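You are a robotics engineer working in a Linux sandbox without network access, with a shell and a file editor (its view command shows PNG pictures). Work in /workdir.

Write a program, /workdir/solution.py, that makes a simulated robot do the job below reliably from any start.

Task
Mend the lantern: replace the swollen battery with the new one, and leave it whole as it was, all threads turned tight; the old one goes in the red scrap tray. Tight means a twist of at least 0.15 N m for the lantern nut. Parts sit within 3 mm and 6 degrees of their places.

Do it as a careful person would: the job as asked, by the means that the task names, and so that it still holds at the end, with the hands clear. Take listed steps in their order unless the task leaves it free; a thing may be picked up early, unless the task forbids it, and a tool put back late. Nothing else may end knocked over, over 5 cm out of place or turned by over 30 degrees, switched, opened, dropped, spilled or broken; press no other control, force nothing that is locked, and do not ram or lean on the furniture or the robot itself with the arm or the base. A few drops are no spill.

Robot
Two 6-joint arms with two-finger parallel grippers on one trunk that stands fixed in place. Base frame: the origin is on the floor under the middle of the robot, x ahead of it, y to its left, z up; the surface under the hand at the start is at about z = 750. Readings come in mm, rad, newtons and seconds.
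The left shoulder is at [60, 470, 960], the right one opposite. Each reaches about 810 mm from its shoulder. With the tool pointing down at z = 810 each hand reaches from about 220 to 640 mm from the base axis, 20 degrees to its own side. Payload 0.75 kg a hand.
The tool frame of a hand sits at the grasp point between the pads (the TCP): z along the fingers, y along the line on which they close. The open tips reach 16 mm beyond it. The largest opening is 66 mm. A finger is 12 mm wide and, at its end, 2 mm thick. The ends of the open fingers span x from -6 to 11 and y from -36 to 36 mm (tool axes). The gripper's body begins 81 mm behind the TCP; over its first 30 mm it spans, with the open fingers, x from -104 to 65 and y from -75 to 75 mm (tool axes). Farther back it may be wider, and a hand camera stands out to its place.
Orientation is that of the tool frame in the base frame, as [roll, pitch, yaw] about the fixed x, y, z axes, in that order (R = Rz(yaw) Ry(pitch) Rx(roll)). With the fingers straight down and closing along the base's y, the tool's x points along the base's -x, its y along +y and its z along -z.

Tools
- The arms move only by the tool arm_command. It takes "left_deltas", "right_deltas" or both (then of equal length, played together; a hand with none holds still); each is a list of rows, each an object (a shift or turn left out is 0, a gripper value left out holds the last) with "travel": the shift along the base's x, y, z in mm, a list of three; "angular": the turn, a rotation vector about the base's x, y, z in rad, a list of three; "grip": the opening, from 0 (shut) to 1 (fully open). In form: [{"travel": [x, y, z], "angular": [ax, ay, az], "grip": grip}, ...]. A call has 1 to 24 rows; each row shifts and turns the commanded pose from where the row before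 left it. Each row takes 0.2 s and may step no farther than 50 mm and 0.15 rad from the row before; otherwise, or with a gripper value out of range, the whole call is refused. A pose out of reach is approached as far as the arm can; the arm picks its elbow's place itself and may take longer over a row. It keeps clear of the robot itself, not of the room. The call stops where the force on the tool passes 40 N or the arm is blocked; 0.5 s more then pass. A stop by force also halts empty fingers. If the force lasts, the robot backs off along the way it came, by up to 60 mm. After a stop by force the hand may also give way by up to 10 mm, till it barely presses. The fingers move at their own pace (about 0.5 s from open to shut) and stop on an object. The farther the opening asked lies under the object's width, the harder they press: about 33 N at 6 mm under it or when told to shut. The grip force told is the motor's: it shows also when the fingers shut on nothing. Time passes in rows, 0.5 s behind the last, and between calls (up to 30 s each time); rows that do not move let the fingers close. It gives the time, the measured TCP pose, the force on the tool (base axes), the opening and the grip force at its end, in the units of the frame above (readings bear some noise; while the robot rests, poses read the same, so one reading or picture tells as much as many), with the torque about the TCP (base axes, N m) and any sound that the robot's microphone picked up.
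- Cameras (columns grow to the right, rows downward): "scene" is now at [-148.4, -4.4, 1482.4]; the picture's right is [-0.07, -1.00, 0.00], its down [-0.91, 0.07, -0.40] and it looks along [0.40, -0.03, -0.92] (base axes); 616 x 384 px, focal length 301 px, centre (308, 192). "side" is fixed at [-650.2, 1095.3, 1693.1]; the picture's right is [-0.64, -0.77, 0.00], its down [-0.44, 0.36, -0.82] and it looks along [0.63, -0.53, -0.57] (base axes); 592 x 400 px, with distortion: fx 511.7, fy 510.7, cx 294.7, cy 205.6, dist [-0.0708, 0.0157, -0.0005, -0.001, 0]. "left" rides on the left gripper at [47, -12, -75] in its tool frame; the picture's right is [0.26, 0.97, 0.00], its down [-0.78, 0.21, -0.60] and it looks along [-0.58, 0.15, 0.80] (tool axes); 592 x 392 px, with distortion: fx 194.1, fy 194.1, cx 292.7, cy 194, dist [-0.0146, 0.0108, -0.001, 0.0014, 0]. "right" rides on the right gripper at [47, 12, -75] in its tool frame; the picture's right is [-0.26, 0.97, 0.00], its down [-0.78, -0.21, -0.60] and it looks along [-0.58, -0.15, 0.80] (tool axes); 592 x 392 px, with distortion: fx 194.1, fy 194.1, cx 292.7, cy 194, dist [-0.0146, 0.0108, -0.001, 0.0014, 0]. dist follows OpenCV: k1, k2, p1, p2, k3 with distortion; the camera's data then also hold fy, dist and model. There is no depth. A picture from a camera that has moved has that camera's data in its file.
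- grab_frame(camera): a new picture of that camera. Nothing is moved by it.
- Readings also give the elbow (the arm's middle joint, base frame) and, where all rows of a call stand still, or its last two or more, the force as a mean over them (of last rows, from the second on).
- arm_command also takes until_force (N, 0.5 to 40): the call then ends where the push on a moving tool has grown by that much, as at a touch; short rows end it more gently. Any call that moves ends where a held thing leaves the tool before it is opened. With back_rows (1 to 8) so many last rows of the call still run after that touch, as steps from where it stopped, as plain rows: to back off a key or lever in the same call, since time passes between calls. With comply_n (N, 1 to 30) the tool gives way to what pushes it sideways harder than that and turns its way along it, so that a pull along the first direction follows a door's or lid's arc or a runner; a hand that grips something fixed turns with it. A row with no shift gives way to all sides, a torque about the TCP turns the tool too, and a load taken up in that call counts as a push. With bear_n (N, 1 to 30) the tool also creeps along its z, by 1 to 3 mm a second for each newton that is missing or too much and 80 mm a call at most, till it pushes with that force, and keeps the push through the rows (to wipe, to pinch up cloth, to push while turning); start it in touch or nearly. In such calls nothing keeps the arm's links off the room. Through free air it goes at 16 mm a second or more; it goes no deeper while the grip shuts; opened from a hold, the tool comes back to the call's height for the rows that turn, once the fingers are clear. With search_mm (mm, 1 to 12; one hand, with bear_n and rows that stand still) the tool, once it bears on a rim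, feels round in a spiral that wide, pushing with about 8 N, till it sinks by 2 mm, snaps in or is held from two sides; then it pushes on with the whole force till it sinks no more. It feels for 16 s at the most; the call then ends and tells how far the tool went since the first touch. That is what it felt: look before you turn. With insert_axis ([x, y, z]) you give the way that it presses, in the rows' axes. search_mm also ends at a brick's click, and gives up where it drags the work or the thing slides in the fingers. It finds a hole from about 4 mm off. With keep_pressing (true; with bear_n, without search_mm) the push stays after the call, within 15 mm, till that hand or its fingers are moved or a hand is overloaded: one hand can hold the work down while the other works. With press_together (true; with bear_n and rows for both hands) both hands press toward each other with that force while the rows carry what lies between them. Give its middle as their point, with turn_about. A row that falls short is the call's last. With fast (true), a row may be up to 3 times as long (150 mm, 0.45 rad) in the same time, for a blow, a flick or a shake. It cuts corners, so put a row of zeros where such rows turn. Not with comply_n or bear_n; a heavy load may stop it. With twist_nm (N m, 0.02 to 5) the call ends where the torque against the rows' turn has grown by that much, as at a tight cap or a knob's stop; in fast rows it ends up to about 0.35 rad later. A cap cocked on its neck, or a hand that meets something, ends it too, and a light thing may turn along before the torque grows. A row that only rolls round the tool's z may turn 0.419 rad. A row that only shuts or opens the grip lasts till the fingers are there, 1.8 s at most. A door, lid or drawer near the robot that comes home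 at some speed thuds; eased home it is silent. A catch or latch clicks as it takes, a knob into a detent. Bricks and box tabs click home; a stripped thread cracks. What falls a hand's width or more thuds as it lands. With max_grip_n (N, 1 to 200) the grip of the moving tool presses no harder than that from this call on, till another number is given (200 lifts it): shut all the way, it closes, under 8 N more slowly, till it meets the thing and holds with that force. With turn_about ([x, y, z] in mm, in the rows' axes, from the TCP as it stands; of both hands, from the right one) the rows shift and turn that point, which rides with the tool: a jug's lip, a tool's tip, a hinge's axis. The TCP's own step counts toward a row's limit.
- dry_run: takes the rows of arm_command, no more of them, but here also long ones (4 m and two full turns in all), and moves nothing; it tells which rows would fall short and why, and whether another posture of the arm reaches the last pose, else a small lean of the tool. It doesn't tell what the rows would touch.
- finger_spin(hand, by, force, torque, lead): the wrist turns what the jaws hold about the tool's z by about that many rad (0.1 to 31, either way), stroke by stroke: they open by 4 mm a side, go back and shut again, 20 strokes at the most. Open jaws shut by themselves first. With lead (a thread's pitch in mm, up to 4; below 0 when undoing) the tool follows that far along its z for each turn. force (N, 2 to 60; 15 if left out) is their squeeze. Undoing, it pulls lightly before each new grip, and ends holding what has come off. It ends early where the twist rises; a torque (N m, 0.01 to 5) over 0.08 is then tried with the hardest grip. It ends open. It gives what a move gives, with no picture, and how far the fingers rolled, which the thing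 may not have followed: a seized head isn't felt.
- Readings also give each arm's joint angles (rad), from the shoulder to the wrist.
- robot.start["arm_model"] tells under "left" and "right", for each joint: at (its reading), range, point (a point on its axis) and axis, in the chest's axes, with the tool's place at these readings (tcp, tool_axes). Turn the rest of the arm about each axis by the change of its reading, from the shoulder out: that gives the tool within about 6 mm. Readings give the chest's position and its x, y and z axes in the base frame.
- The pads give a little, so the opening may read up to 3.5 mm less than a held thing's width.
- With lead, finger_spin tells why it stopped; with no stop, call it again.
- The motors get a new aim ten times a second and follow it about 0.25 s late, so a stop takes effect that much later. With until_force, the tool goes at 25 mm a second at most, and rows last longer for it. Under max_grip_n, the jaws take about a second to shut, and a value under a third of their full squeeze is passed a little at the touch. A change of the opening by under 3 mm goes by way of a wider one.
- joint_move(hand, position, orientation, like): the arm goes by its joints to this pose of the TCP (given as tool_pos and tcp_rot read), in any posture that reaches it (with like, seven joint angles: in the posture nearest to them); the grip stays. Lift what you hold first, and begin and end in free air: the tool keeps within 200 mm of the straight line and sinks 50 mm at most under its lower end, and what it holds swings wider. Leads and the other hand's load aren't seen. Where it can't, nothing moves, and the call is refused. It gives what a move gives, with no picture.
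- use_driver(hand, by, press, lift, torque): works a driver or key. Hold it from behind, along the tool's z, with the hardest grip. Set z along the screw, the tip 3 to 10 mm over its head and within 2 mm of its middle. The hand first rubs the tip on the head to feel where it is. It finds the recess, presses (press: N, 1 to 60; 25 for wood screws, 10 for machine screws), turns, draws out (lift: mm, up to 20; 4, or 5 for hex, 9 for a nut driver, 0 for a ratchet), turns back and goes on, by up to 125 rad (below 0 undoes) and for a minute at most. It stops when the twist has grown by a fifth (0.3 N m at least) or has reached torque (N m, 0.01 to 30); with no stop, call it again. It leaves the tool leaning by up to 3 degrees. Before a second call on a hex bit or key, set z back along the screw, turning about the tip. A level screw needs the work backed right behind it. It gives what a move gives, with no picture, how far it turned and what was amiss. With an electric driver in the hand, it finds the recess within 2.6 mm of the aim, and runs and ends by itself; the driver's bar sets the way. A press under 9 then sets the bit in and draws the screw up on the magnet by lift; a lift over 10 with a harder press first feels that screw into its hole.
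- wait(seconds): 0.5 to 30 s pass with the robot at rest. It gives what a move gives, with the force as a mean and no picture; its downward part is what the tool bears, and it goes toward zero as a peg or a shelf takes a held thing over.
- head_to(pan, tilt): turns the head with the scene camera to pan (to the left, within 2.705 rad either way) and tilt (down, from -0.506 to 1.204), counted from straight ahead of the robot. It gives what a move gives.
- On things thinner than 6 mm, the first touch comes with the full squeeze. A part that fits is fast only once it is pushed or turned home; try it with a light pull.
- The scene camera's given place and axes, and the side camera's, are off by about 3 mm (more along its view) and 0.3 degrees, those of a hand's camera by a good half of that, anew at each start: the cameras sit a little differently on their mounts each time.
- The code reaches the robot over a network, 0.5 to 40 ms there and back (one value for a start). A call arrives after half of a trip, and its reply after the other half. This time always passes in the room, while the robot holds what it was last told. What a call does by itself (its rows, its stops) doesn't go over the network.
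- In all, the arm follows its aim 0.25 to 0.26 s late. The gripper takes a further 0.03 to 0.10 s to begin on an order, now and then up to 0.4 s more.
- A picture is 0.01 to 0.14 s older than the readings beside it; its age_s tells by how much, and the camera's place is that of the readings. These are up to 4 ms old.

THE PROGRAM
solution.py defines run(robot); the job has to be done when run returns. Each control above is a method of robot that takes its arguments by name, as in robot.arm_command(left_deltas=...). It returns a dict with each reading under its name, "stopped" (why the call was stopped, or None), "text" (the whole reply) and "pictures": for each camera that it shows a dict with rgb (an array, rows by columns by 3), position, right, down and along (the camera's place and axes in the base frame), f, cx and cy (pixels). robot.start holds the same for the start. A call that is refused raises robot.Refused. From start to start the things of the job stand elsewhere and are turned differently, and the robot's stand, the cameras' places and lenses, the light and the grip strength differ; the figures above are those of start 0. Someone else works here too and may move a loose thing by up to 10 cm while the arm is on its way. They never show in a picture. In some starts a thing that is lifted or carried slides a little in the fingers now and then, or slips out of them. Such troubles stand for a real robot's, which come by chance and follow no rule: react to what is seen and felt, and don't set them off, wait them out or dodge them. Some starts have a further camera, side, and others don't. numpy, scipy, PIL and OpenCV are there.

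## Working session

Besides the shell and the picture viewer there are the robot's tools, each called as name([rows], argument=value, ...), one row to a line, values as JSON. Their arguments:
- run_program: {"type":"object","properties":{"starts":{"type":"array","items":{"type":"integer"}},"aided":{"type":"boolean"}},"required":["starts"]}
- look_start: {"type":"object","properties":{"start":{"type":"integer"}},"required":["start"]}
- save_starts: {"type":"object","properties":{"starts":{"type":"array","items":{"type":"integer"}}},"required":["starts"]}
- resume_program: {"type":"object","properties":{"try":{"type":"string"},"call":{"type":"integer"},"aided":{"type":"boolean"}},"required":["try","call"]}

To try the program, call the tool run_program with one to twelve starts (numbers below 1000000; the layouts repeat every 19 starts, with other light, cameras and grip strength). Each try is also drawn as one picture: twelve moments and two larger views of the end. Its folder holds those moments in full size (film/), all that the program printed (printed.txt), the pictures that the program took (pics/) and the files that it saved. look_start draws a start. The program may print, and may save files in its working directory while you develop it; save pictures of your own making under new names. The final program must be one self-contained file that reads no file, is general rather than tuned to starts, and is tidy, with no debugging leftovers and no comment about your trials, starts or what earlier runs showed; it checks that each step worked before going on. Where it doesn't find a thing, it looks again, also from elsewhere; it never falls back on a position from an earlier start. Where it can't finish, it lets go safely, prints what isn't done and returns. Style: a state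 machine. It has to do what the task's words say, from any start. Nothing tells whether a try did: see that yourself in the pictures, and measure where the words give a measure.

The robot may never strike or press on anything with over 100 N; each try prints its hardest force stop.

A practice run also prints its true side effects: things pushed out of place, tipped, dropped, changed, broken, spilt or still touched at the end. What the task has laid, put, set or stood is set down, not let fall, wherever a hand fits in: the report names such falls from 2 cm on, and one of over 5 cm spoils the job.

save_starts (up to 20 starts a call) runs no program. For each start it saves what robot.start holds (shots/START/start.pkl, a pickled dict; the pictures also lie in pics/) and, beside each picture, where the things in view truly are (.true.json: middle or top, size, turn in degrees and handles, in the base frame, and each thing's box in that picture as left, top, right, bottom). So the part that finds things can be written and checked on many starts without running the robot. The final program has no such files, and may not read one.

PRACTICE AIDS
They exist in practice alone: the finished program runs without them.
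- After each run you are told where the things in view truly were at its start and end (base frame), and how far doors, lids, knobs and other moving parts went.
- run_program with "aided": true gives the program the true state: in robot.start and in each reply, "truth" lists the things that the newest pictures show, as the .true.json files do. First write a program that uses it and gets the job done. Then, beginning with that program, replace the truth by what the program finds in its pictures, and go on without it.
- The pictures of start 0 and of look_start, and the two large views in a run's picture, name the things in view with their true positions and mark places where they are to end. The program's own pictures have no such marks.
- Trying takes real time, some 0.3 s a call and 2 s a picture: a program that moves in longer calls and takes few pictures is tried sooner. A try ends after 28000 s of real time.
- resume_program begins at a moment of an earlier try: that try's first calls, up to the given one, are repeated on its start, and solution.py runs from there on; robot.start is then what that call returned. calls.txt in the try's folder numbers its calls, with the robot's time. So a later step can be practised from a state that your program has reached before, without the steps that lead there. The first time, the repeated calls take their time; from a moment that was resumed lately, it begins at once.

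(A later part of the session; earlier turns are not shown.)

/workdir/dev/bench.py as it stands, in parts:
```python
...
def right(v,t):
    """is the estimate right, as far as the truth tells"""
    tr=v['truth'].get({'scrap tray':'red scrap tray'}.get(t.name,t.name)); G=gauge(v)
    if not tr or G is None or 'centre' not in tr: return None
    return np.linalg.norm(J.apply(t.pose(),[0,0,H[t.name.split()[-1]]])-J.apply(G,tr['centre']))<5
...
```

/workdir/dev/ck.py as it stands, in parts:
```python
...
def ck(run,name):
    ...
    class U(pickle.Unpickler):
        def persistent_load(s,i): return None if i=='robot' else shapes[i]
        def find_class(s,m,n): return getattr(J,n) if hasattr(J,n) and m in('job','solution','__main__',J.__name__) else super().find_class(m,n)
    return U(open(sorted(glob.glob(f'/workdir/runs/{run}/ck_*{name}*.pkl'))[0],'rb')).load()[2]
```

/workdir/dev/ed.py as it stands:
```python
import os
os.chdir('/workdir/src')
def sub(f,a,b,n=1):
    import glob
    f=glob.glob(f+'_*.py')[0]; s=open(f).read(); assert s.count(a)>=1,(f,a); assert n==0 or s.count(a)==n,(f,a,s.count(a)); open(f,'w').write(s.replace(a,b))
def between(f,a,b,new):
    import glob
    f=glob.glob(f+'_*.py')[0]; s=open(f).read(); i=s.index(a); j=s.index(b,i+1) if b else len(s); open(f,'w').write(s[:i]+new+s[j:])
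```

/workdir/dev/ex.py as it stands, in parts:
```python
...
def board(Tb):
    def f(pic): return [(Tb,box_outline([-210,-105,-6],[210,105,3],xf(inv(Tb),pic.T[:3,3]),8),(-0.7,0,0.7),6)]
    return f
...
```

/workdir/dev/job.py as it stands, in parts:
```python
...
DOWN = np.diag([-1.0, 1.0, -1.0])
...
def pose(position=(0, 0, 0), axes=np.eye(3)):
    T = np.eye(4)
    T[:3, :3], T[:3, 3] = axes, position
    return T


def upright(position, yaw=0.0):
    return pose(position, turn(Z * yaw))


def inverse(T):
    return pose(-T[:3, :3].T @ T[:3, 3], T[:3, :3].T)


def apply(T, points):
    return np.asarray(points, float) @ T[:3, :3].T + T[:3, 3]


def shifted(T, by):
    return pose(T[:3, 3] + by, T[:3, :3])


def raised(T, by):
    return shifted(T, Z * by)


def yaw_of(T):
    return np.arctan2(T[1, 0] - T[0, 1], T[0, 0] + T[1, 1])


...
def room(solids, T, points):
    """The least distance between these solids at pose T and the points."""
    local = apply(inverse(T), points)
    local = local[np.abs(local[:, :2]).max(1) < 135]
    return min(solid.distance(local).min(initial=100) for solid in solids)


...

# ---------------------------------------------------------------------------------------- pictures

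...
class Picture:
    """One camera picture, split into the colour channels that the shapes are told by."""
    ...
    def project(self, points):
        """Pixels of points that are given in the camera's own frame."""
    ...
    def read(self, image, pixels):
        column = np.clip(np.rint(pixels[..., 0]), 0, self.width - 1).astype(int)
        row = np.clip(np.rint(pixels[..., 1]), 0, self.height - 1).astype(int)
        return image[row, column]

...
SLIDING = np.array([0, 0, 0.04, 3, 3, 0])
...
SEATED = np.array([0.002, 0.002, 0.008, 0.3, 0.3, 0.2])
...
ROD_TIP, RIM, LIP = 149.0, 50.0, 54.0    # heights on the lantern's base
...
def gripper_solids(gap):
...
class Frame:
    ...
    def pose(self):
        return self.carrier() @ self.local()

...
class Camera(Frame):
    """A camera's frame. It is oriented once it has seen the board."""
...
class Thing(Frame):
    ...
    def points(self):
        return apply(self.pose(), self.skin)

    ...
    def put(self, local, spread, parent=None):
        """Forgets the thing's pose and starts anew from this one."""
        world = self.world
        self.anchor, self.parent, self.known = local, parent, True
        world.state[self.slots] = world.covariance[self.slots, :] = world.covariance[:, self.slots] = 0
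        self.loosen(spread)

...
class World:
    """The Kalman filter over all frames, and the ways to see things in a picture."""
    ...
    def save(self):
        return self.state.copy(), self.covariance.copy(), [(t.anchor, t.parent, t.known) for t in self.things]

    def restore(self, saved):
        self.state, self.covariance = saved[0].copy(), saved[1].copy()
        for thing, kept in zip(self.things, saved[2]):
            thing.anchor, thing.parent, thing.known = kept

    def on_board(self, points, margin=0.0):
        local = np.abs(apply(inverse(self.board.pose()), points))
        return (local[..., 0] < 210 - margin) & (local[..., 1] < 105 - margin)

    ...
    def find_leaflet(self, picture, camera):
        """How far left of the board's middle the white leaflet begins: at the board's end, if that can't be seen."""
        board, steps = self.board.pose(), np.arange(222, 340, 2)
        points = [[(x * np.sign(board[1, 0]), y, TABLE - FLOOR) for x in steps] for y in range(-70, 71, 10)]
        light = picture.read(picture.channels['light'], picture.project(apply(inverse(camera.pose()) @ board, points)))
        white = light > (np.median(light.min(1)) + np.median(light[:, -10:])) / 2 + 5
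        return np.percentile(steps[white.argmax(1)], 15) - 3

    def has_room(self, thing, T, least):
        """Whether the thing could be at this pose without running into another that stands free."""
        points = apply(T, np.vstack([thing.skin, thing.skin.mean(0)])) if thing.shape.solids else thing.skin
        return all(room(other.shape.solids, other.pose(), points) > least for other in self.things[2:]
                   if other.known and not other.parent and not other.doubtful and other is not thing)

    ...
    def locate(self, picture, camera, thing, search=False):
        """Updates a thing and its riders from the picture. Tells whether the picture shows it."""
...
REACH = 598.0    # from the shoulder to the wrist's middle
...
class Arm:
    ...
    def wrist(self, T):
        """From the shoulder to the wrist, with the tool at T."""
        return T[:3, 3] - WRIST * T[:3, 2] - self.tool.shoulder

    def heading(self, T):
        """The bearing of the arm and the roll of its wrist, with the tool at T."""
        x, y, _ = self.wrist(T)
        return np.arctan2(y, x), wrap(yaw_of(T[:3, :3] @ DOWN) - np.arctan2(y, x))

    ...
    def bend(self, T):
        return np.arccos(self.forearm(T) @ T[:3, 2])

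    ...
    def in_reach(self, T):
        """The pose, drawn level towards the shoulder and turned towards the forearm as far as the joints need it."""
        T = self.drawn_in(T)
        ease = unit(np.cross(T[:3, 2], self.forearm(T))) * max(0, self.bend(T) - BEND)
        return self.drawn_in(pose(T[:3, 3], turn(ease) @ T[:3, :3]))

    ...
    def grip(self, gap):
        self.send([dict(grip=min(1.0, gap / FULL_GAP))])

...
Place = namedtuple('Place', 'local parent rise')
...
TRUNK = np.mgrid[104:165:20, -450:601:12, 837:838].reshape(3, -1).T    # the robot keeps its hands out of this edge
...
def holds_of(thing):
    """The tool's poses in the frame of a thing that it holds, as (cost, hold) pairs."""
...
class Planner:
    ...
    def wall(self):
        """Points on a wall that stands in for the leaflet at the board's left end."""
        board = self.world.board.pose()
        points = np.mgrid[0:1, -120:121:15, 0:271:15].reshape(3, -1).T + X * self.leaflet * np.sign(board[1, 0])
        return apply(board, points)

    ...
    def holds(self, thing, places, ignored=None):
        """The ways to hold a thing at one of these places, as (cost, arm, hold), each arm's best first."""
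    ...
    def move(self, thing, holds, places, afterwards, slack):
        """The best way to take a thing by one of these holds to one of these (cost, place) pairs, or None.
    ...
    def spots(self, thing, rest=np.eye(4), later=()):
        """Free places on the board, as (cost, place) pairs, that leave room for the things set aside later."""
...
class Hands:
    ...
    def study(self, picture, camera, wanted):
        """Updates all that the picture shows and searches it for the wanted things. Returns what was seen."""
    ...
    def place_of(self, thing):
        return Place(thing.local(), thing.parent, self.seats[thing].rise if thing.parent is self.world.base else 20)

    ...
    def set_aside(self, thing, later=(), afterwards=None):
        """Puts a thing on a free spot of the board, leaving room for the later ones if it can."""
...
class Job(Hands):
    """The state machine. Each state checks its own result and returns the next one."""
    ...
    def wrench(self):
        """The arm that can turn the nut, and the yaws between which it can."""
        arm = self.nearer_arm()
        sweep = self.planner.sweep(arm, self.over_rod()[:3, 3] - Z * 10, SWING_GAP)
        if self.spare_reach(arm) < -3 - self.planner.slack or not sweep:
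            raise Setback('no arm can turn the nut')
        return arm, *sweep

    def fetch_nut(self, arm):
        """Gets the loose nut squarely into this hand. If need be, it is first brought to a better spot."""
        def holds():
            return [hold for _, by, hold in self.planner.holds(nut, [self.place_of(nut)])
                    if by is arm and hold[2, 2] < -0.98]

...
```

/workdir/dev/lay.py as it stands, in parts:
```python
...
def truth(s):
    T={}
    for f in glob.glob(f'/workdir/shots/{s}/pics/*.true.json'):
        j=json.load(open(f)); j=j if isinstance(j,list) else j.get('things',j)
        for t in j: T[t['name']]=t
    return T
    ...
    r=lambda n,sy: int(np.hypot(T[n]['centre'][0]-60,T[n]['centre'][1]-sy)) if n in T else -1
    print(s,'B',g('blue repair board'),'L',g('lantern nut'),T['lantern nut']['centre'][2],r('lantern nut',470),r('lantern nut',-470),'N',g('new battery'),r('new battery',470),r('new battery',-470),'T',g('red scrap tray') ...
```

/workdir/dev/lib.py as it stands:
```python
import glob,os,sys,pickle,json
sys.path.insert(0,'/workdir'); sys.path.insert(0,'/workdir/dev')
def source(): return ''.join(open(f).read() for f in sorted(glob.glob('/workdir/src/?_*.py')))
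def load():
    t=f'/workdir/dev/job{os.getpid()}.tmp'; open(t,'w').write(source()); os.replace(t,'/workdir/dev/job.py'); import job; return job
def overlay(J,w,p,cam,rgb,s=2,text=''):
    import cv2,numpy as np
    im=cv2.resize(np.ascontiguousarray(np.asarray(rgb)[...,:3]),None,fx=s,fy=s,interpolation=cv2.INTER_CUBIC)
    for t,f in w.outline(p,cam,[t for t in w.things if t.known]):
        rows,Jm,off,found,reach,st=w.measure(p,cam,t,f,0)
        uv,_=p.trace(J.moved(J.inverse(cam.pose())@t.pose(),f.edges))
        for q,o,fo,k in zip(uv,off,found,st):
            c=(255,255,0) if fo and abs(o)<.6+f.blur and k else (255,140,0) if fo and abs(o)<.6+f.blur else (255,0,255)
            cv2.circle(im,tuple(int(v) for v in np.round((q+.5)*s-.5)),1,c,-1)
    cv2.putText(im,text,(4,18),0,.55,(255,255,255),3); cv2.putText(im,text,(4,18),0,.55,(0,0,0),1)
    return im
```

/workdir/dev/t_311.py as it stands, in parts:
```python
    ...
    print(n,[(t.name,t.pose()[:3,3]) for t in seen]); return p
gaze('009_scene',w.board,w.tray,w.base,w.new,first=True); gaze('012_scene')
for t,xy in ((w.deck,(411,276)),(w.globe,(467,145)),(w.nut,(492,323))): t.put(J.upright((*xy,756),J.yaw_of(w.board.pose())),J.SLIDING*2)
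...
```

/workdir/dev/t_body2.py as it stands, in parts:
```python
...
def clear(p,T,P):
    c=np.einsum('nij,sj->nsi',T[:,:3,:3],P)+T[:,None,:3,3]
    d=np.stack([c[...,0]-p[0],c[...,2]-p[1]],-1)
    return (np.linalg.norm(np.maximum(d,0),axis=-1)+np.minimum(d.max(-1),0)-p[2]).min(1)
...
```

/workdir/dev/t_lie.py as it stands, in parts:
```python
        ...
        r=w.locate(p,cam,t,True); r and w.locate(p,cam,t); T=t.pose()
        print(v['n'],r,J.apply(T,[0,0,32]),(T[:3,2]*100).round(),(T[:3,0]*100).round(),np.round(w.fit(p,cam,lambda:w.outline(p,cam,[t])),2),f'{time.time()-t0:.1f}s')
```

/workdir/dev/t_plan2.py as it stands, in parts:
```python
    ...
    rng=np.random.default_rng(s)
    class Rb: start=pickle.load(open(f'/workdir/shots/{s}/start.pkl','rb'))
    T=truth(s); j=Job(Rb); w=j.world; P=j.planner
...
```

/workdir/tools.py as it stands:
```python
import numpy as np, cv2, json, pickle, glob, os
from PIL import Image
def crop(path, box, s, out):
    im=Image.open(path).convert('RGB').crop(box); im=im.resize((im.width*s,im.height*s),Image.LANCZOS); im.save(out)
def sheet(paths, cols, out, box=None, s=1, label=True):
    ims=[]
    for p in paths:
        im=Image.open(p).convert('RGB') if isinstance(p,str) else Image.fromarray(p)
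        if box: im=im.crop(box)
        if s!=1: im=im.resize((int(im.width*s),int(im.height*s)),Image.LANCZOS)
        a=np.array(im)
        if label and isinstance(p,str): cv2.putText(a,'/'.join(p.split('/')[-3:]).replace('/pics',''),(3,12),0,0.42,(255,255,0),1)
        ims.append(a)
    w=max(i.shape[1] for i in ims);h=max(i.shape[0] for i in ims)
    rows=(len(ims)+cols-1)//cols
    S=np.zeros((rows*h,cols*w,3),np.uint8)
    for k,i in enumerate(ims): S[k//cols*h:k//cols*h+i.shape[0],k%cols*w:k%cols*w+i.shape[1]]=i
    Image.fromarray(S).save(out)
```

View /workdir/v/a.png

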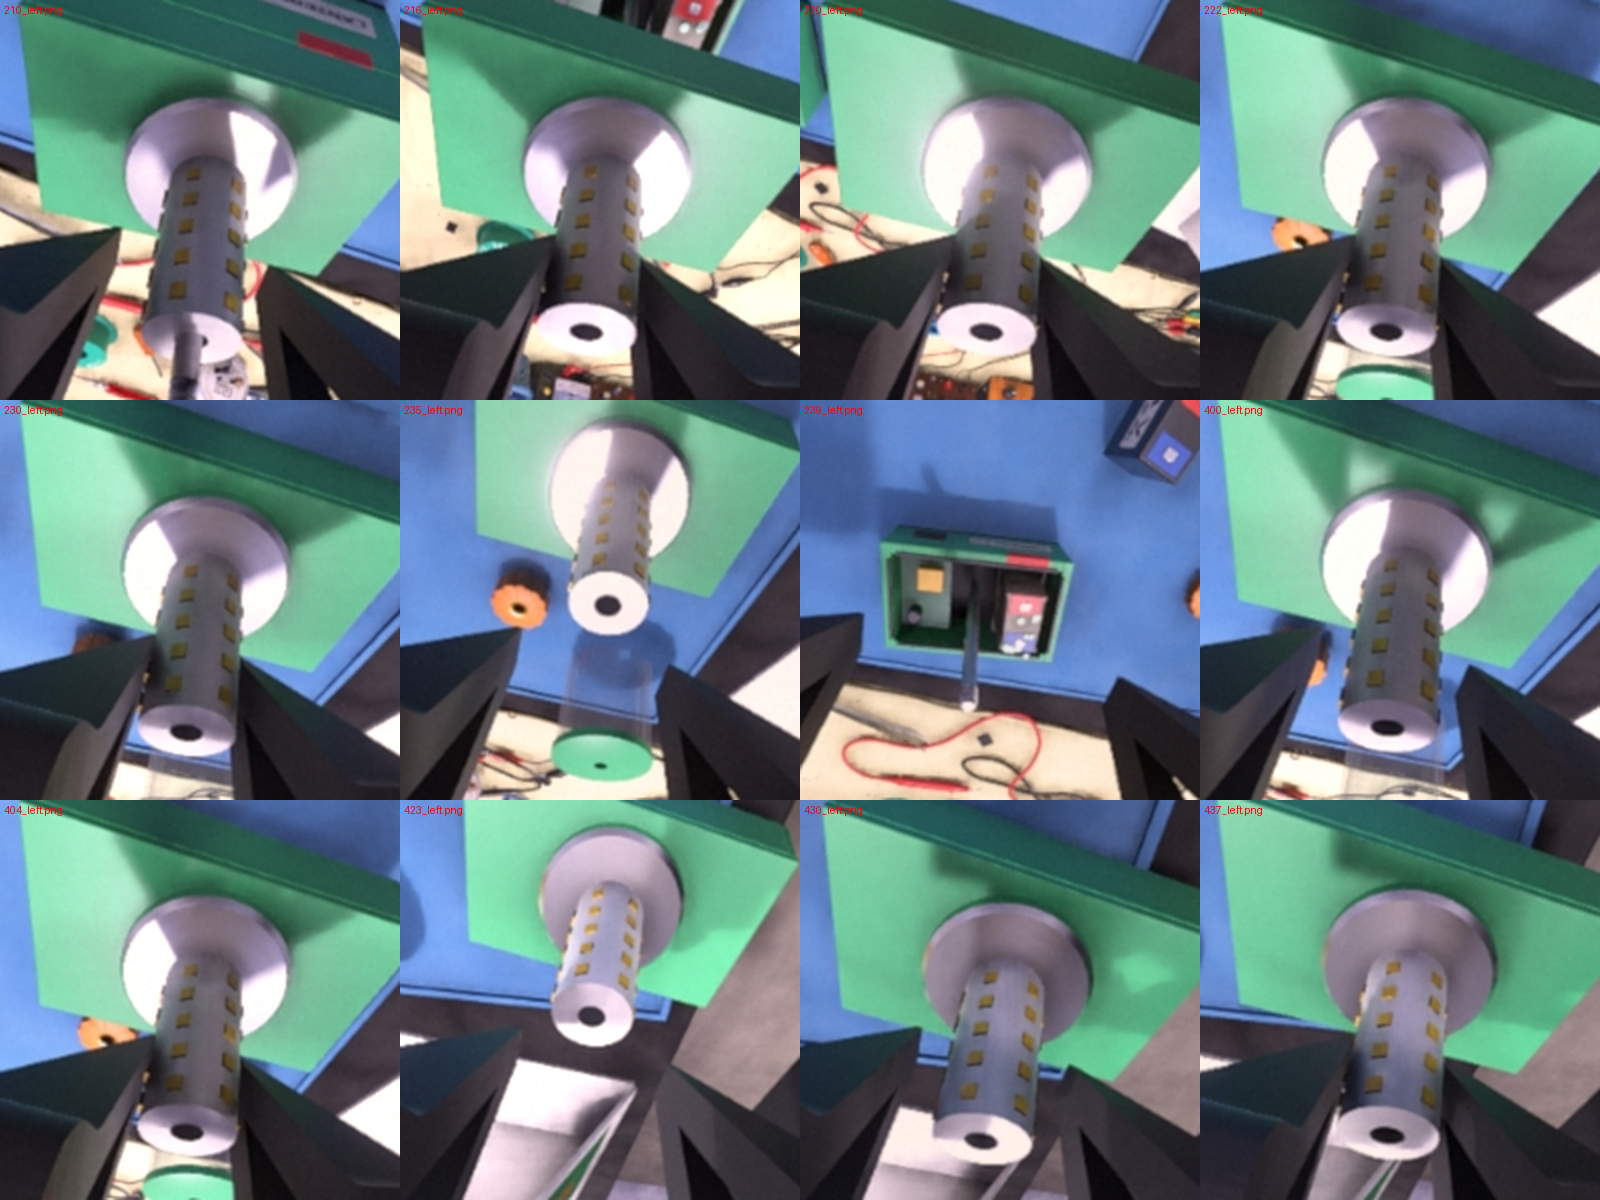

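```bash
cd /workdir/dev; cat > t_845.py <<'E'
from lib import *
J=load(); from job import *
import cv2,json,time
np.set_printoptions(linewidth=200,suppress=True,precision=2)
D='/workdir/runs/038_start845/pics/'
def pic(n):
    d=json.load(open(D+n+'.json')); d['rgb']=cv2.imread(D+n+'.png')[...,::-1]; return Picture(d)
class Rb: start=pickle.load(open(f'/workdir/shots/9/start.pkl','rb'))
j=Job(Rb); w=j.world; P=j.planner
p=pic('009_scene'); j.head.anchor=p.given; j.study(p,j.head,(w.board,w.tray))
p=pic('012_scene'); j.head.anchor=p.given; j.study(p,j.head,()); P.leaflet=w.find_leaflet(p,j.head); print('leaflet',P.leaflet,w.board.pose()[:3,3])
r=np.radians
w.base.put(upright((397,50,756),r(-56)),SLIDING); w.deck.put(upright((389,164,756),0),SLIDING); w.globe.put(upright((437,-57,756)),SLIDING); w.nut.put(upright((496,103,756)),SLIDING)
w.new.put(upright((-27,0,5)),SEATED,w.base)
j.left.parked=j.right.parked=True
if __name__=='__main__':
  t=w.deck
  for P.slack in (0,4):
    h=P.holds(t,[j.place_of(t)]); print('slack',P.slack,'holds',[(round(c,1),a.side) for c,a,_ in h])
  g=gripper_solids(38); sets=dict(trunk=TRUNK,wall=P.wall(),base=np.vstack([w.base.points(),w.new.points()]))
  for c,h in holds_of(t):
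    T=t.pose()@h; arm=j.left
    print(f'yaw {np.degrees(yaw_of(T@pose(axes=DOWN))):.0f} lean {np.arcsin(h[2,0]):.1f}',{k:[round(room(g,arm.in_reach(raised(T,l)),v)) for l in (0,40,80)] for k,v in sets.items()},'roll',round(arm.heading(T)[1],2),'bend',round(arm.bend(raised(T,40)),2))
E
OMP_NUM_THREADS=1 python t_845.py
```

```text
leaflet 219.0 [424.72   8.36 756.  ]
slack 0 holds []
slack 4 holds [(np.float64(12.7), 'left')]
yaw 90 lean 0.0 {'trunk': [100, 100, 100], 'wall': [-41, -41, -37], 'base': [46, 56, 85]} roll 2.32 bend 1.1
yaw 90 lean 0.2 {'trunk': [100, 100, 100], 'wall': [-42, -42, -42], 'base': [45, 66, 93]} roll 2.25 bend 0.92
yaw 90 lean -0.2 {'trunk': [100, 100, 100], 'wall': [-17, -17, -18], 'base': [29, 38, 66]} roll 2.38 bend 1.3
yaw 90 lean 0.4 {'trunk': [100, 100, 100], 'wall': [-47, -46, -43], 'base': [43, 67, 94]} roll 2.18 bend 0.79
yaw 90 lean -0.4 {'trunk': [100, 100, 100], 'wall': [2, 2, 0], 'base': [7, 23, 47]} roll 2.43 bend 1.5
yaw -90 lean 0.0 {'trunk': [100, 100, 100], 'wall': [-2, -2, -2], 'base': [8, 45, 79]} roll -0.82 bend 1.1
yaw -90 lean 0.2 {'trunk': [100, 100, 100], 'wall': [13, 14, 15], 'base': [-10, 22, 62]} roll -0.76 bend 1.3
yaw -90 lean -0.2 {'trunk': [100, 100, 100], 'wall': [-42, -34, -26], 'base': [34, 68, 86]} roll -0.89 bend 0.92
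yaw -90 lean 0.4 {'trunk': [100, 100, 100], 'wall': [30, 30, 30], 'base': [-32, 1, 39]} roll -0.71 bend 1.5
yaw -90 lean -0.4 {'trunk': [100, 100, 100], 'wall': [-48, -45, -42], 'base': [48, 68, 93]} roll -0.96 bend 0.79
yaw 73 lean 0.0 {'trunk': [100, 100, 100], 'wall': [-37, -37, -37], 'base': [39, 50, 79]} roll 2.02 bend 1.1
yaw 73 lean 0.2 {'trunk': [100, 100, 100], 'wall': [-46, -46, -46], 'base': [39, 62, 85]} roll 1.94 bend 1.0
yaw 73 lean -0.2 {'trunk': [100, 100, 100], 'wall': [-21, -21, -21], 'base': [21, 32, 63]} roll 2.1 bend 1.24
yaw 73 lean 0.4 {'trunk': [100, 100, 100], 'wall': [-48, -48, -47], 'base': [37, 63, 87]} roll 1.85 bend 0.95
yaw 73 lean -0.4 {'trunk': [100, 100, 100], 'wall': [-7, -5, -7], 'base': [0, 17, 44]} roll 2.16 bend 1.39
yaw -107 lean 0.0 {'trunk': [100, 100, 100], 'wall': [-7, -7, -7], 'base': [4, 44, 71]} roll -1.12 bend 1.1
yaw -107 lean 0.2 {'trunk': [100, 100, 100], 'wall': [6, 7, 7], 'base': [-10, 23, 62]} roll -1.04 bend 1.24
yaw -107 lean -0.2 {'trunk': [100, 100, 100], 'wall': [-39, -35, -27], 'base': [29, 64, 78]} roll -1.2 bend 1.0
yaw -107 lean 0.4 {'trunk': [100, 100, 100], 'wall': [22, 22, 21], 'base': [-10, 4, 41]} roll -0.98 bend 1.39
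yaw -107 lean -0.4 {'trunk': [100, 100, 100], 'wall': [-48, -47, -46], 'base': [42, 64, 86]} roll -1.29 bend 0.95
yaw 107 lean 0.0 {'trunk': [100, 100, 100], 'wall': [-37, -37, -37], 'base': [44, 54, 83]} roll 2.62 bend 1.1
yaw 107 lean 0.2 {'trunk': [100, 100, 100], 'wall': [-44, -44, -44], 'base': [41, 63, 90]} roll 2.57 bend 0.86
yaw 107 lean -0.2 {'trunk': [100, 100, 100], 'wall': [-22, -21, -23], 'base': [26, 36, 65]} roll 2.66 bend 1.35
yaw 107 lean 0.4 {'trunk': [100, 100, 100], 'wall': [-48, -48, -47], 'base': [40, 63, 91]} roll 2.52 bend 0.65
yaw 107 lean -0.4 {'trunk': [100, 100, 100], 'wall': [-6, -4, -7], 'base': [5, 21, 46]} roll 2.7 bend 1.59
yaw -73 lean 0.0 {'trunk': [100, 100, 100], 'wall': [-9, -9, -9], 'base': [6, 44, 76]} roll -0.52 bend 1.1
yaw -73 lean 0.2 {'trunk': [100, 100, 100], 'wall': [6, 6, 7], 'base': [-13, 22, 62]} roll -0.48 bend 1.35
yaw -73 lean -0.2 {'trunk': [100, 100, 100], 'wall': [-38, -34, -26], 'base': [32, 66, 83]} roll -0.57 bend 0.86
yaw -73 lean 0.4 {'trunk': [100, 100, 100], 'wall': [22, 22, 21], 'base': [-25, 3, 39]} roll -0.45 bend 1.59
yaw -73 lean -0.4 {'trunk': [100, 100, 100], 'wall': [-48, -48, -44], 'base': [45, 66, 90]} roll -0.62 bend 0.65
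```

```bash
cd /workdir/dev; cat lay.py; cat > t_leaf.py <<'E'
from lib import *
J=load(); from job import *
import cv2,json,time,glob
from lay import truth
from tools import sheet
np.set_printoptions(linewidth=200,suppress=True,precision=0)
def pic(f):
    d=json.load(open(f[:-4]+'.json')); d['rgb']=cv2.imread(f)[...,::-1]; return Picture(d),d['rgb']
ims=[]
for D in sorted(glob.glob('/workdir/runs/03[478]_*')):
    s=int(D.split('start')[1]); T=truth(s%19); w=World(); head=Camera(w,np.eye(4),[.005]*3+[3,3,4])
    fs=sorted(glob.glob(D+'/pics/*scene.png'))[1:3]
    for f in fs:
        p,rgb=pic(f); head.anchor=p.given; w.locate(p,head,w.board,f==fs[0])
    L=T.get('lantern leaflet'); est=w.find_leaflet(p,head); B=w.board.pose()
    if L:
        S=upright(L['centre'],np.radians(L['yaw'])); h=np.array(L['size'])/2
        c=apply(inverse(B)@S,[[a*h[0],b*h[1],0] for a in(1,-1) for b in(1,-1)]); tr=np.sort(np.abs(c[:,0]))[:2]
        print(s,s%19,'est',round(est),'true',tr,'err',round(est-tr[0]),'size',L['size'],'y',np.sort(c[:,1])[[0,-1]])
    else: print(s,s%19,'est',round(est))
    a,b=np.meshgrid(np.arange(340,180,-1.),np.arange(-130,131,1.)); sg=np.sign(B[1,0])
    px=p.project(apply(inverse(head.pose())@B,np.stack([a*sg,b*sg,0*a-6],-1))); im=cv2.remap(np.ascontiguousarray(rgb),px.astype(np.float32),None,cv2.INTER_LINEAR)
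    im[::4,int(340-est)]=(255,0,0); cv2.putText(im,str(s),(2,14),0,.5,(255,0,255),1); ims.append(im)
sheet(ims,9,'/workdir/v/a.png',s=1)
E
OMP_NUM_THREADS=1 python t_leaf.py
```

```text
import pickle,numpy as np,json,glob
def truth(s):
    T={}
    for f in glob.glob(f'/workdir/shots/{s}/pics/*.true.json'):
        j=json.load(open(f)); j=j if isinstance(j,list) else j.get('things',j)
        for t in j: T[t['name']]=t
    return T
if __name__=='__main__':
  for s in range(19):
    T=truth(s)
    g=lambda n:tuple(int(v) for v in(*T[n]['centre'][:2],T[n]['yaw'])) if n in T else None
    r=lambda n,sy: int(np.hypot(T[n]['centre'][0]-60,T[n]['centre'][1]-sy)) if n in T else -1
    print(s,'B',g('blue repair board'),'L',g('lantern nut'),T['lantern nut']['centre'][2],r('lantern nut',470),r('lantern nut',-470),'N',g('new battery'),r('new battery',470),r('new battery',-470),'T',g('red scrap tray'),r('red scrap tray',-470),'F',g('lantern leaflet'))
300 15 est 273
301 16 est 237
302 17 est 227
303 18 est 219 true [228. 236.] err -9 size [420.0, 193.0, 265.0] y [-108.  101.]
304 0 est 271 true [271. 277.] err 0 size [420.0, 193.0, 265.0] y [-113.   92.]
305 1 est 219 true [232. 249.] err -13 size [420.0, 193.0, 265.0] y [-110.  120.]
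306 2 est 229
307 3 est 271
309 5 est 271
311 7 est 269 true [272. 280.] err -3 size [420.0, 193.0, 265.0] y [-94. 115.]
312 8 est 261
315 11 est 243
399 0 est 269 true [281. 287.] err -12 size [420.0, 193.0, 265.0] y [-109.   96.]
401 2 est 231
403 4 est 299
405 6 est 241
406 7 est 273 true [275. 282.] err -2 size [420.0, 193.0, 265.0] y [-85. 124.]
408 9 est 219 true [255. 262.] err -36 size [420.0, 193.0, 265.0] y [-108.  100.]
409 10 est 231
410 11 est 249
411 12 est 227
412 13 est 225
413 14 est 223 true [250. 250.] err -27 size [420.0, 193.0, 265.0] y [-65. 129.]
414 15 est 277
400 1 est 225 true [231. 249.] err -6 size [420.0, 193.0, 265.0] y [-100.  131.]
402 3 est 219
404 5 est 267
407 8 est 263
415 16 est 221
416 17 est 227
417 18 est 229 true [232. 239.] err -3 size [420.0, 193.0, 265.0] y [-100.  110.]
517 4 est 301
622 14 est 233 true [245. 245.] err -12 size [420.0, 193.0, 265.0] y [-66. 128.]
733 11 est 247
845 9 est 219 true [253. 260.] err -34 size [420.0, 193.0, 265.0] y [-107.  102.]
956 6 est 243
```

View /workdir/v/a.png

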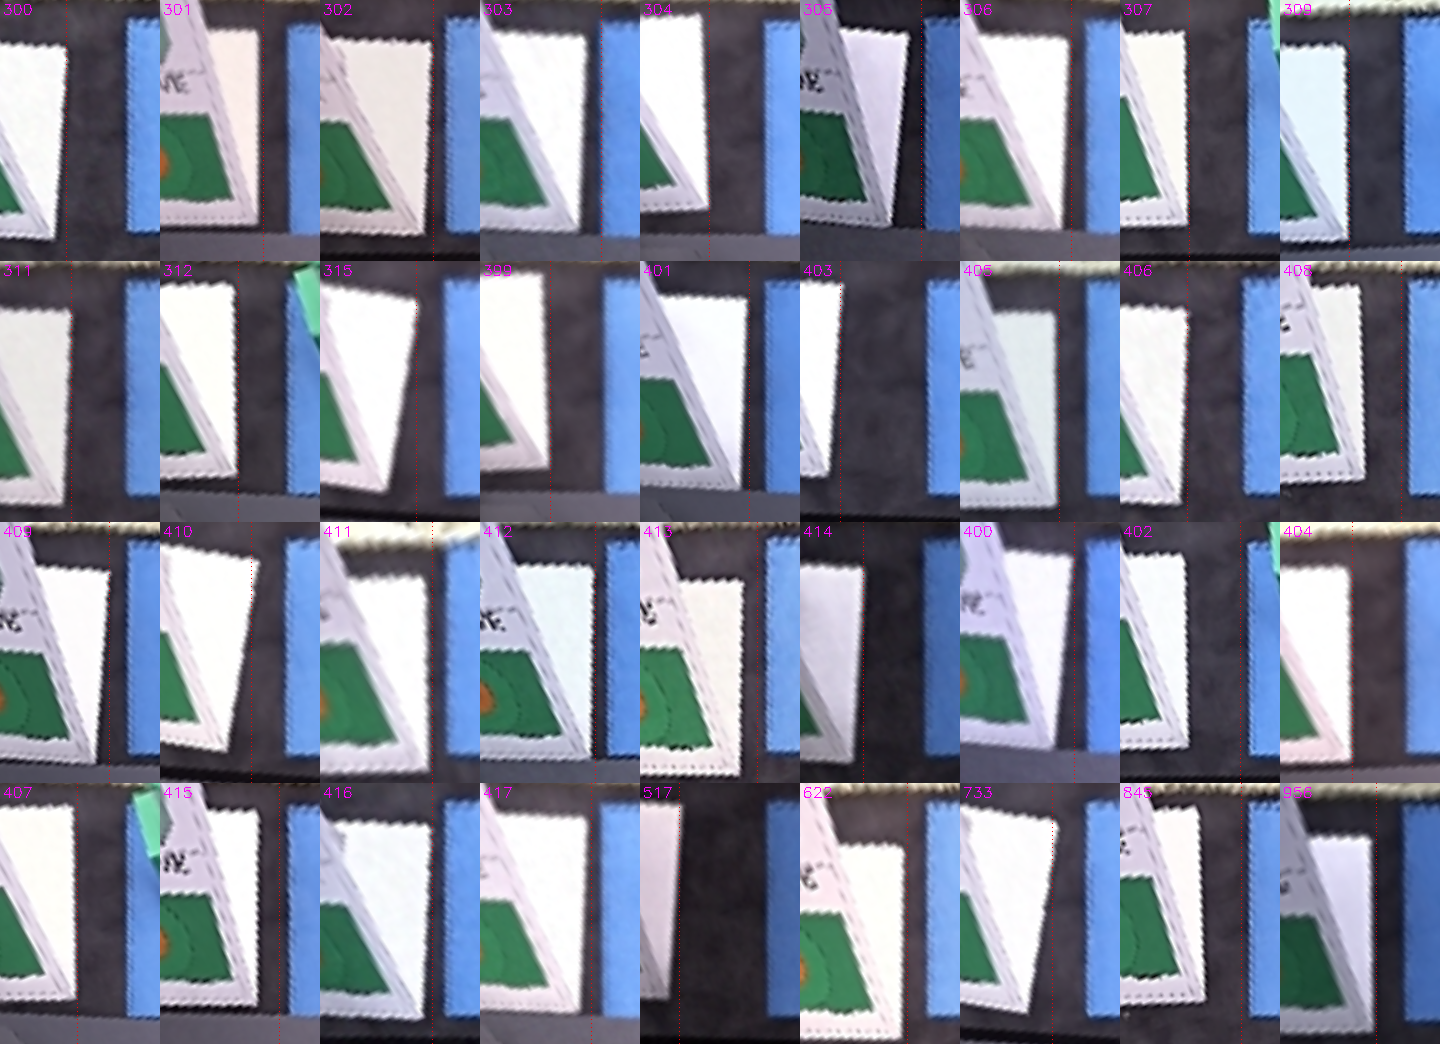

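```bash
cd /workdir/dev; python - <<'E'
from ed import *
sub('d',"white = light > (np.median(light.min(1)) + np.median(light[:, -10:])) / 2 + 5","white = light > (np.median(light.min(1)) + np.median(light.max(1))) / 2 + 5")
E
cd /workdir/dev; OMP_NUM_THREADS=1 python t_leaf.py | tr '\n' ';' | sed 's/size \[420.0, 193.0, 265.0\]//g'; echo; OMP_NUM_THREADS=1 python t_845.py | head -3
cat > t_moved.py <<'E'
"""plan the job on the real layouts, with each loose part moved at random just before it is taken"""
from lib import *
J=load(); from job import *
import time,copy
from lay import truth
np.set_printoptions(linewidth=200,suppress=True,precision=0)
N=int(sys.argv[2]); LEAF=dict(zip(range(19),[269,225,229,269,299,267,241,271,261,251,231,247,227,225,241,275,237,227,229]))
total=Counter(); fails=Counter()
for s in eval(sys.argv[1]):
    rng=np.random.default_rng(s)
    class Rb: start=pickle.load(open(f'/workdir/shots/{s}/start.pkl','rb'))
    T=truth(s); j=Job(Rb); w=j.world; P=j.planner
    h=j.head; p=Picture(Rb.start['pictures']['scene']); h.anchor=p.given
    for t in (w.board,w.tray): w.locate(p,h,t,True)
    for t,n in ((w.base,'lantern nut'),(w.new,'new battery')): t.put(upright((*T[n]['centre'][:2],756),np.radians(T[n]['yaw'])),SLIDING)
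    j.right.parked=True; P.leaflet=LEAF[s]; out=[]; t0=time.time()
    def carry(thing,places,next_arm=None):
        hs=P.holds(thing,[j.place_of(thing)]); ps=hs and places(); m=ps and P.move(thing,hs,ps,next_arm,0)
        if not m: return False
        thing.put(m.place.local,SEATED,m.place.parent); out.append(f"{thing.name.split()[-1][:3]}:{m.arm.side[0]}{np.arcsin(m.hold[2,0]):.1f}"+('' if not m.place.parent else '>'))
        for a in j.arms: a.parked=a is not m.arm
        return True
    j.carry=carry; j.shift_lantern=lambda v,a: w.base.put(shifted(w.base.pose(),v),SLIDING)
    def seats(): j.seats[w.old]=j.seats[w.new]=Place(upright((-27,0,5)),w.base,LIP+3); w.old.put(upright((-27,0,5)),SEATED,w.base)
    def nut():
        a,lo,hi=j.wrench(); j.take=lambda *a:None; j.fetch_nut(a)
    def attempt(step,slacks):
        for P.slack in slacks:
            try: step(); return None
            except Setback as e: err=str(e)
        return err
    for step,thing in ((j.gain_room,None),(lambda:j.set_aside(w.nut,(w.old,w.deck,w.globe)),None),(j.remove_globe,None),(j.remove_deck,None),(seats,None),(j.scrap_old_battery,None),(j.fit_new_battery,w.new),(j.fit_deck,w.deck),(j.fit_globe,w.globe),(nut,w.nut)):
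        if thing:
            saved=w.save()
            for k in range(N):
                for _ in range(500):
                    a=rng.uniform(0,7); Tm=shifted(thing.pose(),rng.uniform(30,100)*np.array([np.cos(a),np.sin(a),0]))
                    if w.on_board(apply(Tm,thing.skin),3).all() and w.has_room(thing,Tm,10): break
                thing.put(Tm,SLIDING); out.clear(); err=attempt(step,(1,4)); total[thing.name]+=1
                if err:
                    fails[thing.name]+=1; B=inverse(w.board.pose()); sg=np.sign(w.board.pose()[1,0])
                    print(s,k,thing.name,Tm[:2,3],f'yaw {np.degrees(yaw_of(Tm)):.0f} to wall {P.leaflet-sg*(B@Tm)[0,3]:.0f} from base',(Tm-w.base.pose())[:2,3],err[:22],out,flush=True)
                w.restore(saved)
        err=attempt(step,range(5))
        if err: print(s,'PLAIN FAIL',err); break
print(total,fails)
E
(time OMP_NUM_THREADS=1 timeout 400 python t_moved.py "range(0,19,2)" 10 > /tmp/m0.txt 2>&1) 2>&1 | grep real & OMP_NUM_THREADS=1 timeout 400 python t_moved.py "range(1,19,2)" 10 > /tmp/m1.txt 2>&1; wait; cat /tmp/m0.txt /tmp/m1.txt
```

```text
300 15 est 273;301 16 est 239;302 17 est 229;303 18 est 233 true [228. 236.] err 5  y [-108.  101.];304 0 est 271 true [271. 277.] err 0  y [-113.   92.];305 1 est 231 true [232. 249.] err 0  y [-110.  120.];306 2 est 231;307 3 est 271;309 5 est 271;311 7 est 269 true [272. 280.] err -3  y [-94. 115.];312 8 est 263;315 11 est 249;399 0 est 271 true [281. 287.] err -10  y [-109.   96.];401 2 est 233;403 4 est 299;405 6 est 243;406 7 est 273 true [275. 282.] err -2  y [-85. 124.];408 9 est 255 true [255. 262.] err 0  y [-108.  100.];409 10 est 231;410 11 est 249;411 12 est 231;412 13 est 225;413 14 est 235 true [250. 250.] err -15  y [-65. 129.];414 15 est 277;400 1 est 229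 true [231. 249.] err -2  y [-100.  131.];402 3 est 271;404 5 est 267;407 8 est 263;415 16 est 239;416 17 est 229;417 18 est 233 true [232. 239.] err 1  y [-100.  110.];517 4 est 301;622 14 est 235 true [245. 245.] err -10  y [-66. 128.];733 11 est 247;845 9 est 255 true [253. 260.] err 2  y [-107.  102.];956 6 est 245;
leaflet 255.0 [424.72   8.36 756.  ]
slack 0 holds [(np.float64(5.1), 'left'), (np.float64(6.8), 'left'), (np.float64(7.4), 'left'), (np.float64(8.6), 'left'), (np.float64(9.4), 'left'), (np.float64(9.5), 'left'), (np.float64(15.5), 'left')]
slack 4 holds [(np.float64(4.1), 'left'), (np.float64(6.1), 'left'), (np.float64(6.2), 'left'), (np.float64(6.9), 'left'), (np.float64(7.2), 'left'), (np.float64(8.3), 'left'), (np.float64(8.4), 'left'), (np.float64(12.1), 'left'), (np.float64(14.8), 'left')]
real	6m40.012s
10 1 lantern nut [270.  92.] yaw 1 to wall 202 from base [-61.  64.] no arm can bring the l []
14 1 lantern deck [430. 279.] yaw -92 to wall 18 from base [ -8. 200.] no arm can bring the l []
14 2 lantern deck [480. 171.] yaw -92 to wall 123 from base [42. 92.] no arm can bring the l []
14 4 lantern deck [505. 177.] yaw -92 to wall 115 from base [67. 98.] no arm can bring the l []
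14 5 lantern deck [476. 138.] yaw -92 to wall 156 from base [38. 59.] no arm can bring the l []
14 6 lantern deck [478. 258.] yaw -92 to wall 36 from base [ 40. 179.] no arm can bring the l []
14 7 lantern deck [471. 205.] yaw -92 to wall 89 from base [ 33. 126.] no arm can bring the l []
14 9 lantern deck [467. 210.] yaw -92 to wall 85 from base [ 29. 131.] no arm can bring the l []
14 1 lantern globe [506.  52.] yaw -47 to wall 240 from base [ 68. -27.] no arm can bring the l []
14 2 lantern globe [466. 214.] yaw -47 to wall 80 from base [ 28. 135.] no arm can bring the l []
14 5 lantern globe [517. 199.] yaw -47 to wall 93 from base [ 79. 120.] no arm can bring the l []
1 0 lantern nut [249. 239.] yaw -176 to wall 34 from base [-61. 173.] no arm can bring the l []
1 1 lantern nut [231. 213.] yaw -176 to wall 58 from base [-79. 147.] no arm can bring the l []
1 3 lantern nut [249. 133.] yaw -176 to wall 139 from base [-61.  67.] no arm can bring the l []
1 8 lantern nut [241. 116.] yaw -176 to wall 156 from base [-69.  50.] no arm can bring the l []
9 0 lantern deck [402. 228.] yaw -0 to wall 23 from base [ -1. 182.] no arm can bring the l []
9 2 lantern deck [388. 221.] yaw -0 to wall 31 from base [-15. 175.] no arm can bring the l []
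9 5 lantern deck [435.  98.] yaw -0 to wall 153 from base [32. 52.] no arm can bring the l []
9 8 lantern deck [440. 169.] yaw -0 to wall 82 from base [ 37. 123.] no arm can bring the l []
9 9 lantern deck [470. 163.] yaw -0 to wall 88 from base [ 67. 117.] no arm can bring the l []
9 0 lantern globe [473. 161.] yaw -135 to wall 90 from base [ 70. 115.] no arm can bring the l []
9 1 lantern globe [433. 155.] yaw -135 to wall 96 from base [ 30. 109.] no arm can bring the l []
9 2 lantern globe [484. 173.] yaw -135 to wall 78 from base [ 81. 127.] no arm can bring the l []
9 5 lantern globe [487. 137.] yaw -135 to wall 114 from base [84. 91.] no arm can bring the l []
9 6 lantern globe [438. 146.] yaw -135 to wall 105 from base [ 35. 100.] no arm can bring the l []
9 7 lantern globe [454. 142.] yaw -135 to wall 110 from base [51. 96.] no arm can bring the l []
9 8 lantern globe [455. 126.] yaw -135 to wall 125 from base [52. 80.] no arm can bring the l []
9 8 lantern nut [397. 159.] yaw -0 to wall 92 from base [ -6. 113.] no arm can bring the l []
```

```bash
cd /workdir/dev; cat > t_dbg2.py <<'E'
from t_845 import *
P.slack=1
def why(t):
    g=gripper_solids(t.shape.grip.opening); sets=dict(wall=P.wall(),rest=np.vstack([o.points() for o in w.things[1:] if o.known and o is not t]+[TRUNK]))
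    rows=[]
    for arm in j.arms:
      for c,h in holds_of(t):
        T=t.pose()@h; r={k:min(round(room(g,arm.in_reach(raised(T,l)),v)) for l in (0,40,80)) for k,v in sets.items()}
        own=min(room(t.shape.solids,arm.in_reach(raised(T,l))@inverse(h),np.vstack(list(sets.values()))) for l in (0,40,80))
        rows.append((min(r.values()),f"{arm.side} yaw {np.degrees(yaw_of(T@pose(axes=DOWN))):.0f} lean {np.arcsin(h[2,0]):.1f} {r} own {own:.0f} roll {arm.heading(T)[1]:.2f} bend {arm.bend(T):.2f} spare {REACH-np.linalg.norm(arm.wrist(raised(T,20))):.0f}"))
    for r in sorted(rows,reverse=True)[:6]: print('   ',r[1])
def test(t,step):
    t0=time.time(); hs=P.holds(t,[j.place_of(t)]); print(t.name,t.pose()[:2,3],'holds',len(hs),[round(c,1) for c,_,_ in hs][:5],'seat holds',len(P.holds(t,[j.seats[t]])),'spots',len(P.spots(t)),f'{time.time()-t0:.1f}s'); why(t)
w.base.put(upright((403,46,756),r(-56)),SLIDING)
w.deck.put(upright((470,163,756),0),SLIDING); w.nut.put(upright((496,-20,756)),SLIDING); test(w.deck,None)
w.deck.put(upright(Z*50),SEATED,w.base); w.globe.put(upright((455,126,756),r(-135)),SLIDING); test(w.globe,None)
E
OMP_NUM_THREADS=1 python t_dbg2.py
```

```text
leaflet 255.0 [424.72   8.36 756.  ]
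lantern deck [470. 163.] holds 14 [np.float64(2.2), np.float64(2.6), np.float64(4.4), np.float64(5.1), np.float64(5.6)] seat holds 21 spots 380 0.3s
    left yaw -73 lean 0.2 {'wall': 40, 'rest': 28} own 37 roll -0.59 bend 1.42 spare 47
    left yaw 107 lean -0.4 {'wall': 25, 'rest': 24} own 37 roll 2.59 bend 1.71 spare 17
    left yaw -73 lean 0.0 {'wall': 24, 'rest': 41} own 37 roll -0.63 bend 1.15 spare 78
    left yaw -107 lean 0.0 {'wall': 24, 'rest': 25} own 37 roll -1.23 bend 1.15 spare 78
    left yaw 73 lean -0.4 {'wall': 25, 'rest': 23} own 37 roll 2.05 bend 1.42 spare 50
    left yaw 90 lean -0.4 {'wall': 37, 'rest': 21} own 37 roll 2.32 bend 1.57 spare 31
lantern globe [455. 126.] holds 16 [np.float64(1.2), np.float64(1.7), np.float64(1.8), np.float64(1.8), np.float64(2.2)] seat holds 21 spots 2056 0.6s
    left yaw 22 lean 0.2 {'wall': 30, 'rest': 26} own 30 roll 1.04 bend 1.33 spare 50
    left yaw 68 lean 0.0 {'wall': 23, 'rest': 18} own 30 roll 1.89 bend 1.17 spare 68
    left yaw 45 lean 0.0 {'wall': 30, 'rest': 18} own 30 roll 1.50 bend 1.17 spare 68
    left yaw 22 lean 0.4 {'wall': 17, 'rest': 33} own 30 roll 0.99 bend 1.51 spare 32
    left yaw 180 lean -0.4 {'wall': 100, 'rest': 17} own 30 roll -2.51 bend 1.72 spare 10
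    left yaw -158 lean -0.4 {'wall': 17, 'rest': 30} own 30 roll -2.16 bend 1.51 spare 32
```

```bash
cd /workdir/dev; sed -e 's/^                if err:/                if err:\n                    print("holds",len(P.holds(thing,[j.place_of(thing)])),"seat",len(P.holds(thing,[j.seats[thing]])),"spots",len(P.spots(thing)),[(t.name,t.pose()[:3,3]) for t in w.things]); raise SystemExit/' t_moved.py | sed 's/^        if thing:/        if thing is w.globe:/' > t_moved2.py; time OMP_NUM_THREADS=1 timeout 200 python t_moved2.py "[9]" 10
```

```text
Counter({'lantern globe': 10}) Counter()
real	0m27.005s
user	0m26.941s
sys	0m0.044s
```

```bash
cd /workdir/dev; cat > t_dbg3.py <<'E'
exec(open('t_dbg2.py').read().split('w.base.put')[0])
import cProfile
w.base.put(upright((403,46,756),r(-56)),SLIDING); P.leaflet=243
w.deck.put(upright((470,163,756),0),SLIDING); w.nut.put(upright((496,103,756)),SLIDING); test(w.deck,None)
w.deck.put(upright(Z*50),SEATED,w.base); w.globe.put(upright((455,126,756),r(-135)),SLIDING); test(w.globe,None)
E
OMP_NUM_THREADS=1 python t_dbg3.py; sed -e 's/^                if err:/                if err:\n                    print(thing.name,"holds",len(P.holds(thing,[j.place_of(thing)])),"seat",len(P.holds(thing,[j.seats[thing]])),"spots",len(P.spots(thing)),[(t.name,t.pose()[:3,3]) for t in w.things])/' t_moved.py | sed 's/^        if thing:/        if thing is w.deck:/' > t_moved2.py; time OMP_NUM_THREADS=1 timeout 100 python -u t_moved2.py "[14]" 5
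```

```text
leaflet 255.0 [424.72   8.36 756.  ]
lantern deck [470. 163.] holds 11 [np.float64(2.2), np.float64(4.5), np.float64(5.7), np.float64(6.9), np.float64(8.2)] seat holds 21 spots 266 0.3s
    left yaw -73 lean 0.2 {'wall': 29, 'rest': 28} own 18 roll -0.59 bend 1.42 spare 47
    left yaw 90 lean -0.4 {'wall': 24, 'rest': 21} own 18 roll 2.32 bend 1.57 spare 31
    left yaw -90 lean 0.0 {'wall': 23, 'rest': 21} own 18 roll -0.93 bend 1.15 spare 78
    left yaw -73 lean 0.4 {'wall': 46, 'rest': 21} own 18 roll -0.55 bend 1.71 spare 17
    left yaw -90 lean 0.4 {'wall': 55, 'rest': 16} own 18 roll -0.82 bend 1.57 spare 31
    left yaw -90 lean 0.2 {'wall': 38, 'rest': 16} own 18 roll -0.87 bend 1.35 spare 55
lantern globe [455. 126.] holds 16 [np.float64(2.5), np.float64(3.0), np.float64(3.5), np.float64(3.5), np.float64(4.1)] seat holds 21 spots 1968 0.6s
    left yaw 45 lean 0.0 {'wall': 19, 'rest': 18} own 6 roll 1.50 bend 1.17 spare 68
    left yaw 22 lean 0.2 {'wall': 18, 'rest': 26} own 6 roll 1.04 bend 1.33 spare 50
    left yaw 180 lean -0.4 {'wall': 50, 'rest': 17} own 6 roll -2.51 bend 1.72 spare 10
    left yaw -0 lean 0.4 {'wall': 50, 'rest': 17} own 6 roll 0.63 bend 1.72 spare 10
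    left yaw -0 lean 0.2 {'wall': 50, 'rest': 15} own 6 roll 0.67 bend 1.43 spare 38
    left yaw -158 lean -0.2 {'wall': 24, 'rest': 14} own 6 roll -2.10 bend 1.33 spare 50
lantern deck holds 0 seat 16 spots 724 [('repair board', array([464.,  53., 756.])), ('scrap tray', array([ 452., -251.,  750.])), ('lantern base', array([438.,  79., 756.])), ('lantern deck', array([399., 134., 756.])), ('lantern globe', array([528., 141., 756.])), ('lantern nut', array([501., 202., 756.])), ('new battery', array([442., 106., 761.])), ('swollen battery', array([ 452., -251.,  754.]))]
14 0 lantern deck [399. 134.] yaw -92 to wall 163 from base [-39.  55.] no arm can bring the l []
lantern deck holds 0 seat 16 spots 724 [('repair board', array([464.,  53., 756.])), ('scrap tray', array([ 452., -251.,  750.])), ('lantern base', array([438.,  79., 756.])), ('lantern deck', array([443., 263., 756.])), ('lantern globe', array([528., 141., 756.])), ('lantern nut', array([501., 202., 756.])), ('new battery', array([442., 106., 761.])), ('swollen battery', array([ 452., -251.,  754.]))]
14 1 lantern deck [443. 263.] yaw -92 to wall 33 from base [  5. 184.] no arm can bring the l []
lantern deck holds 0 seat 16 spots 724 [('repair board', array([464.,  53., 756.])), ('scrap tray', array([ 452., -251.,  750.])), ('lantern base', array([438.,  79., 756.])), ('lantern deck', array([385., 244., 756.])), ('lantern globe', array([528., 141., 756.])), ('lantern nut', array([501., 202., 756.])), ('new battery', array([442., 106., 761.])), ('swollen battery', array([ 452., -251.,  754.]))]
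14 4 lantern deck [385. 244.] yaw -92 to wall 54 from base [-53. 165.] no arm can bring the l []
Counter({'lantern deck': 5}) Counter({'lantern deck': 3})
real	0m22.780s
user	0m22.636s
sys	0m0.063s
```

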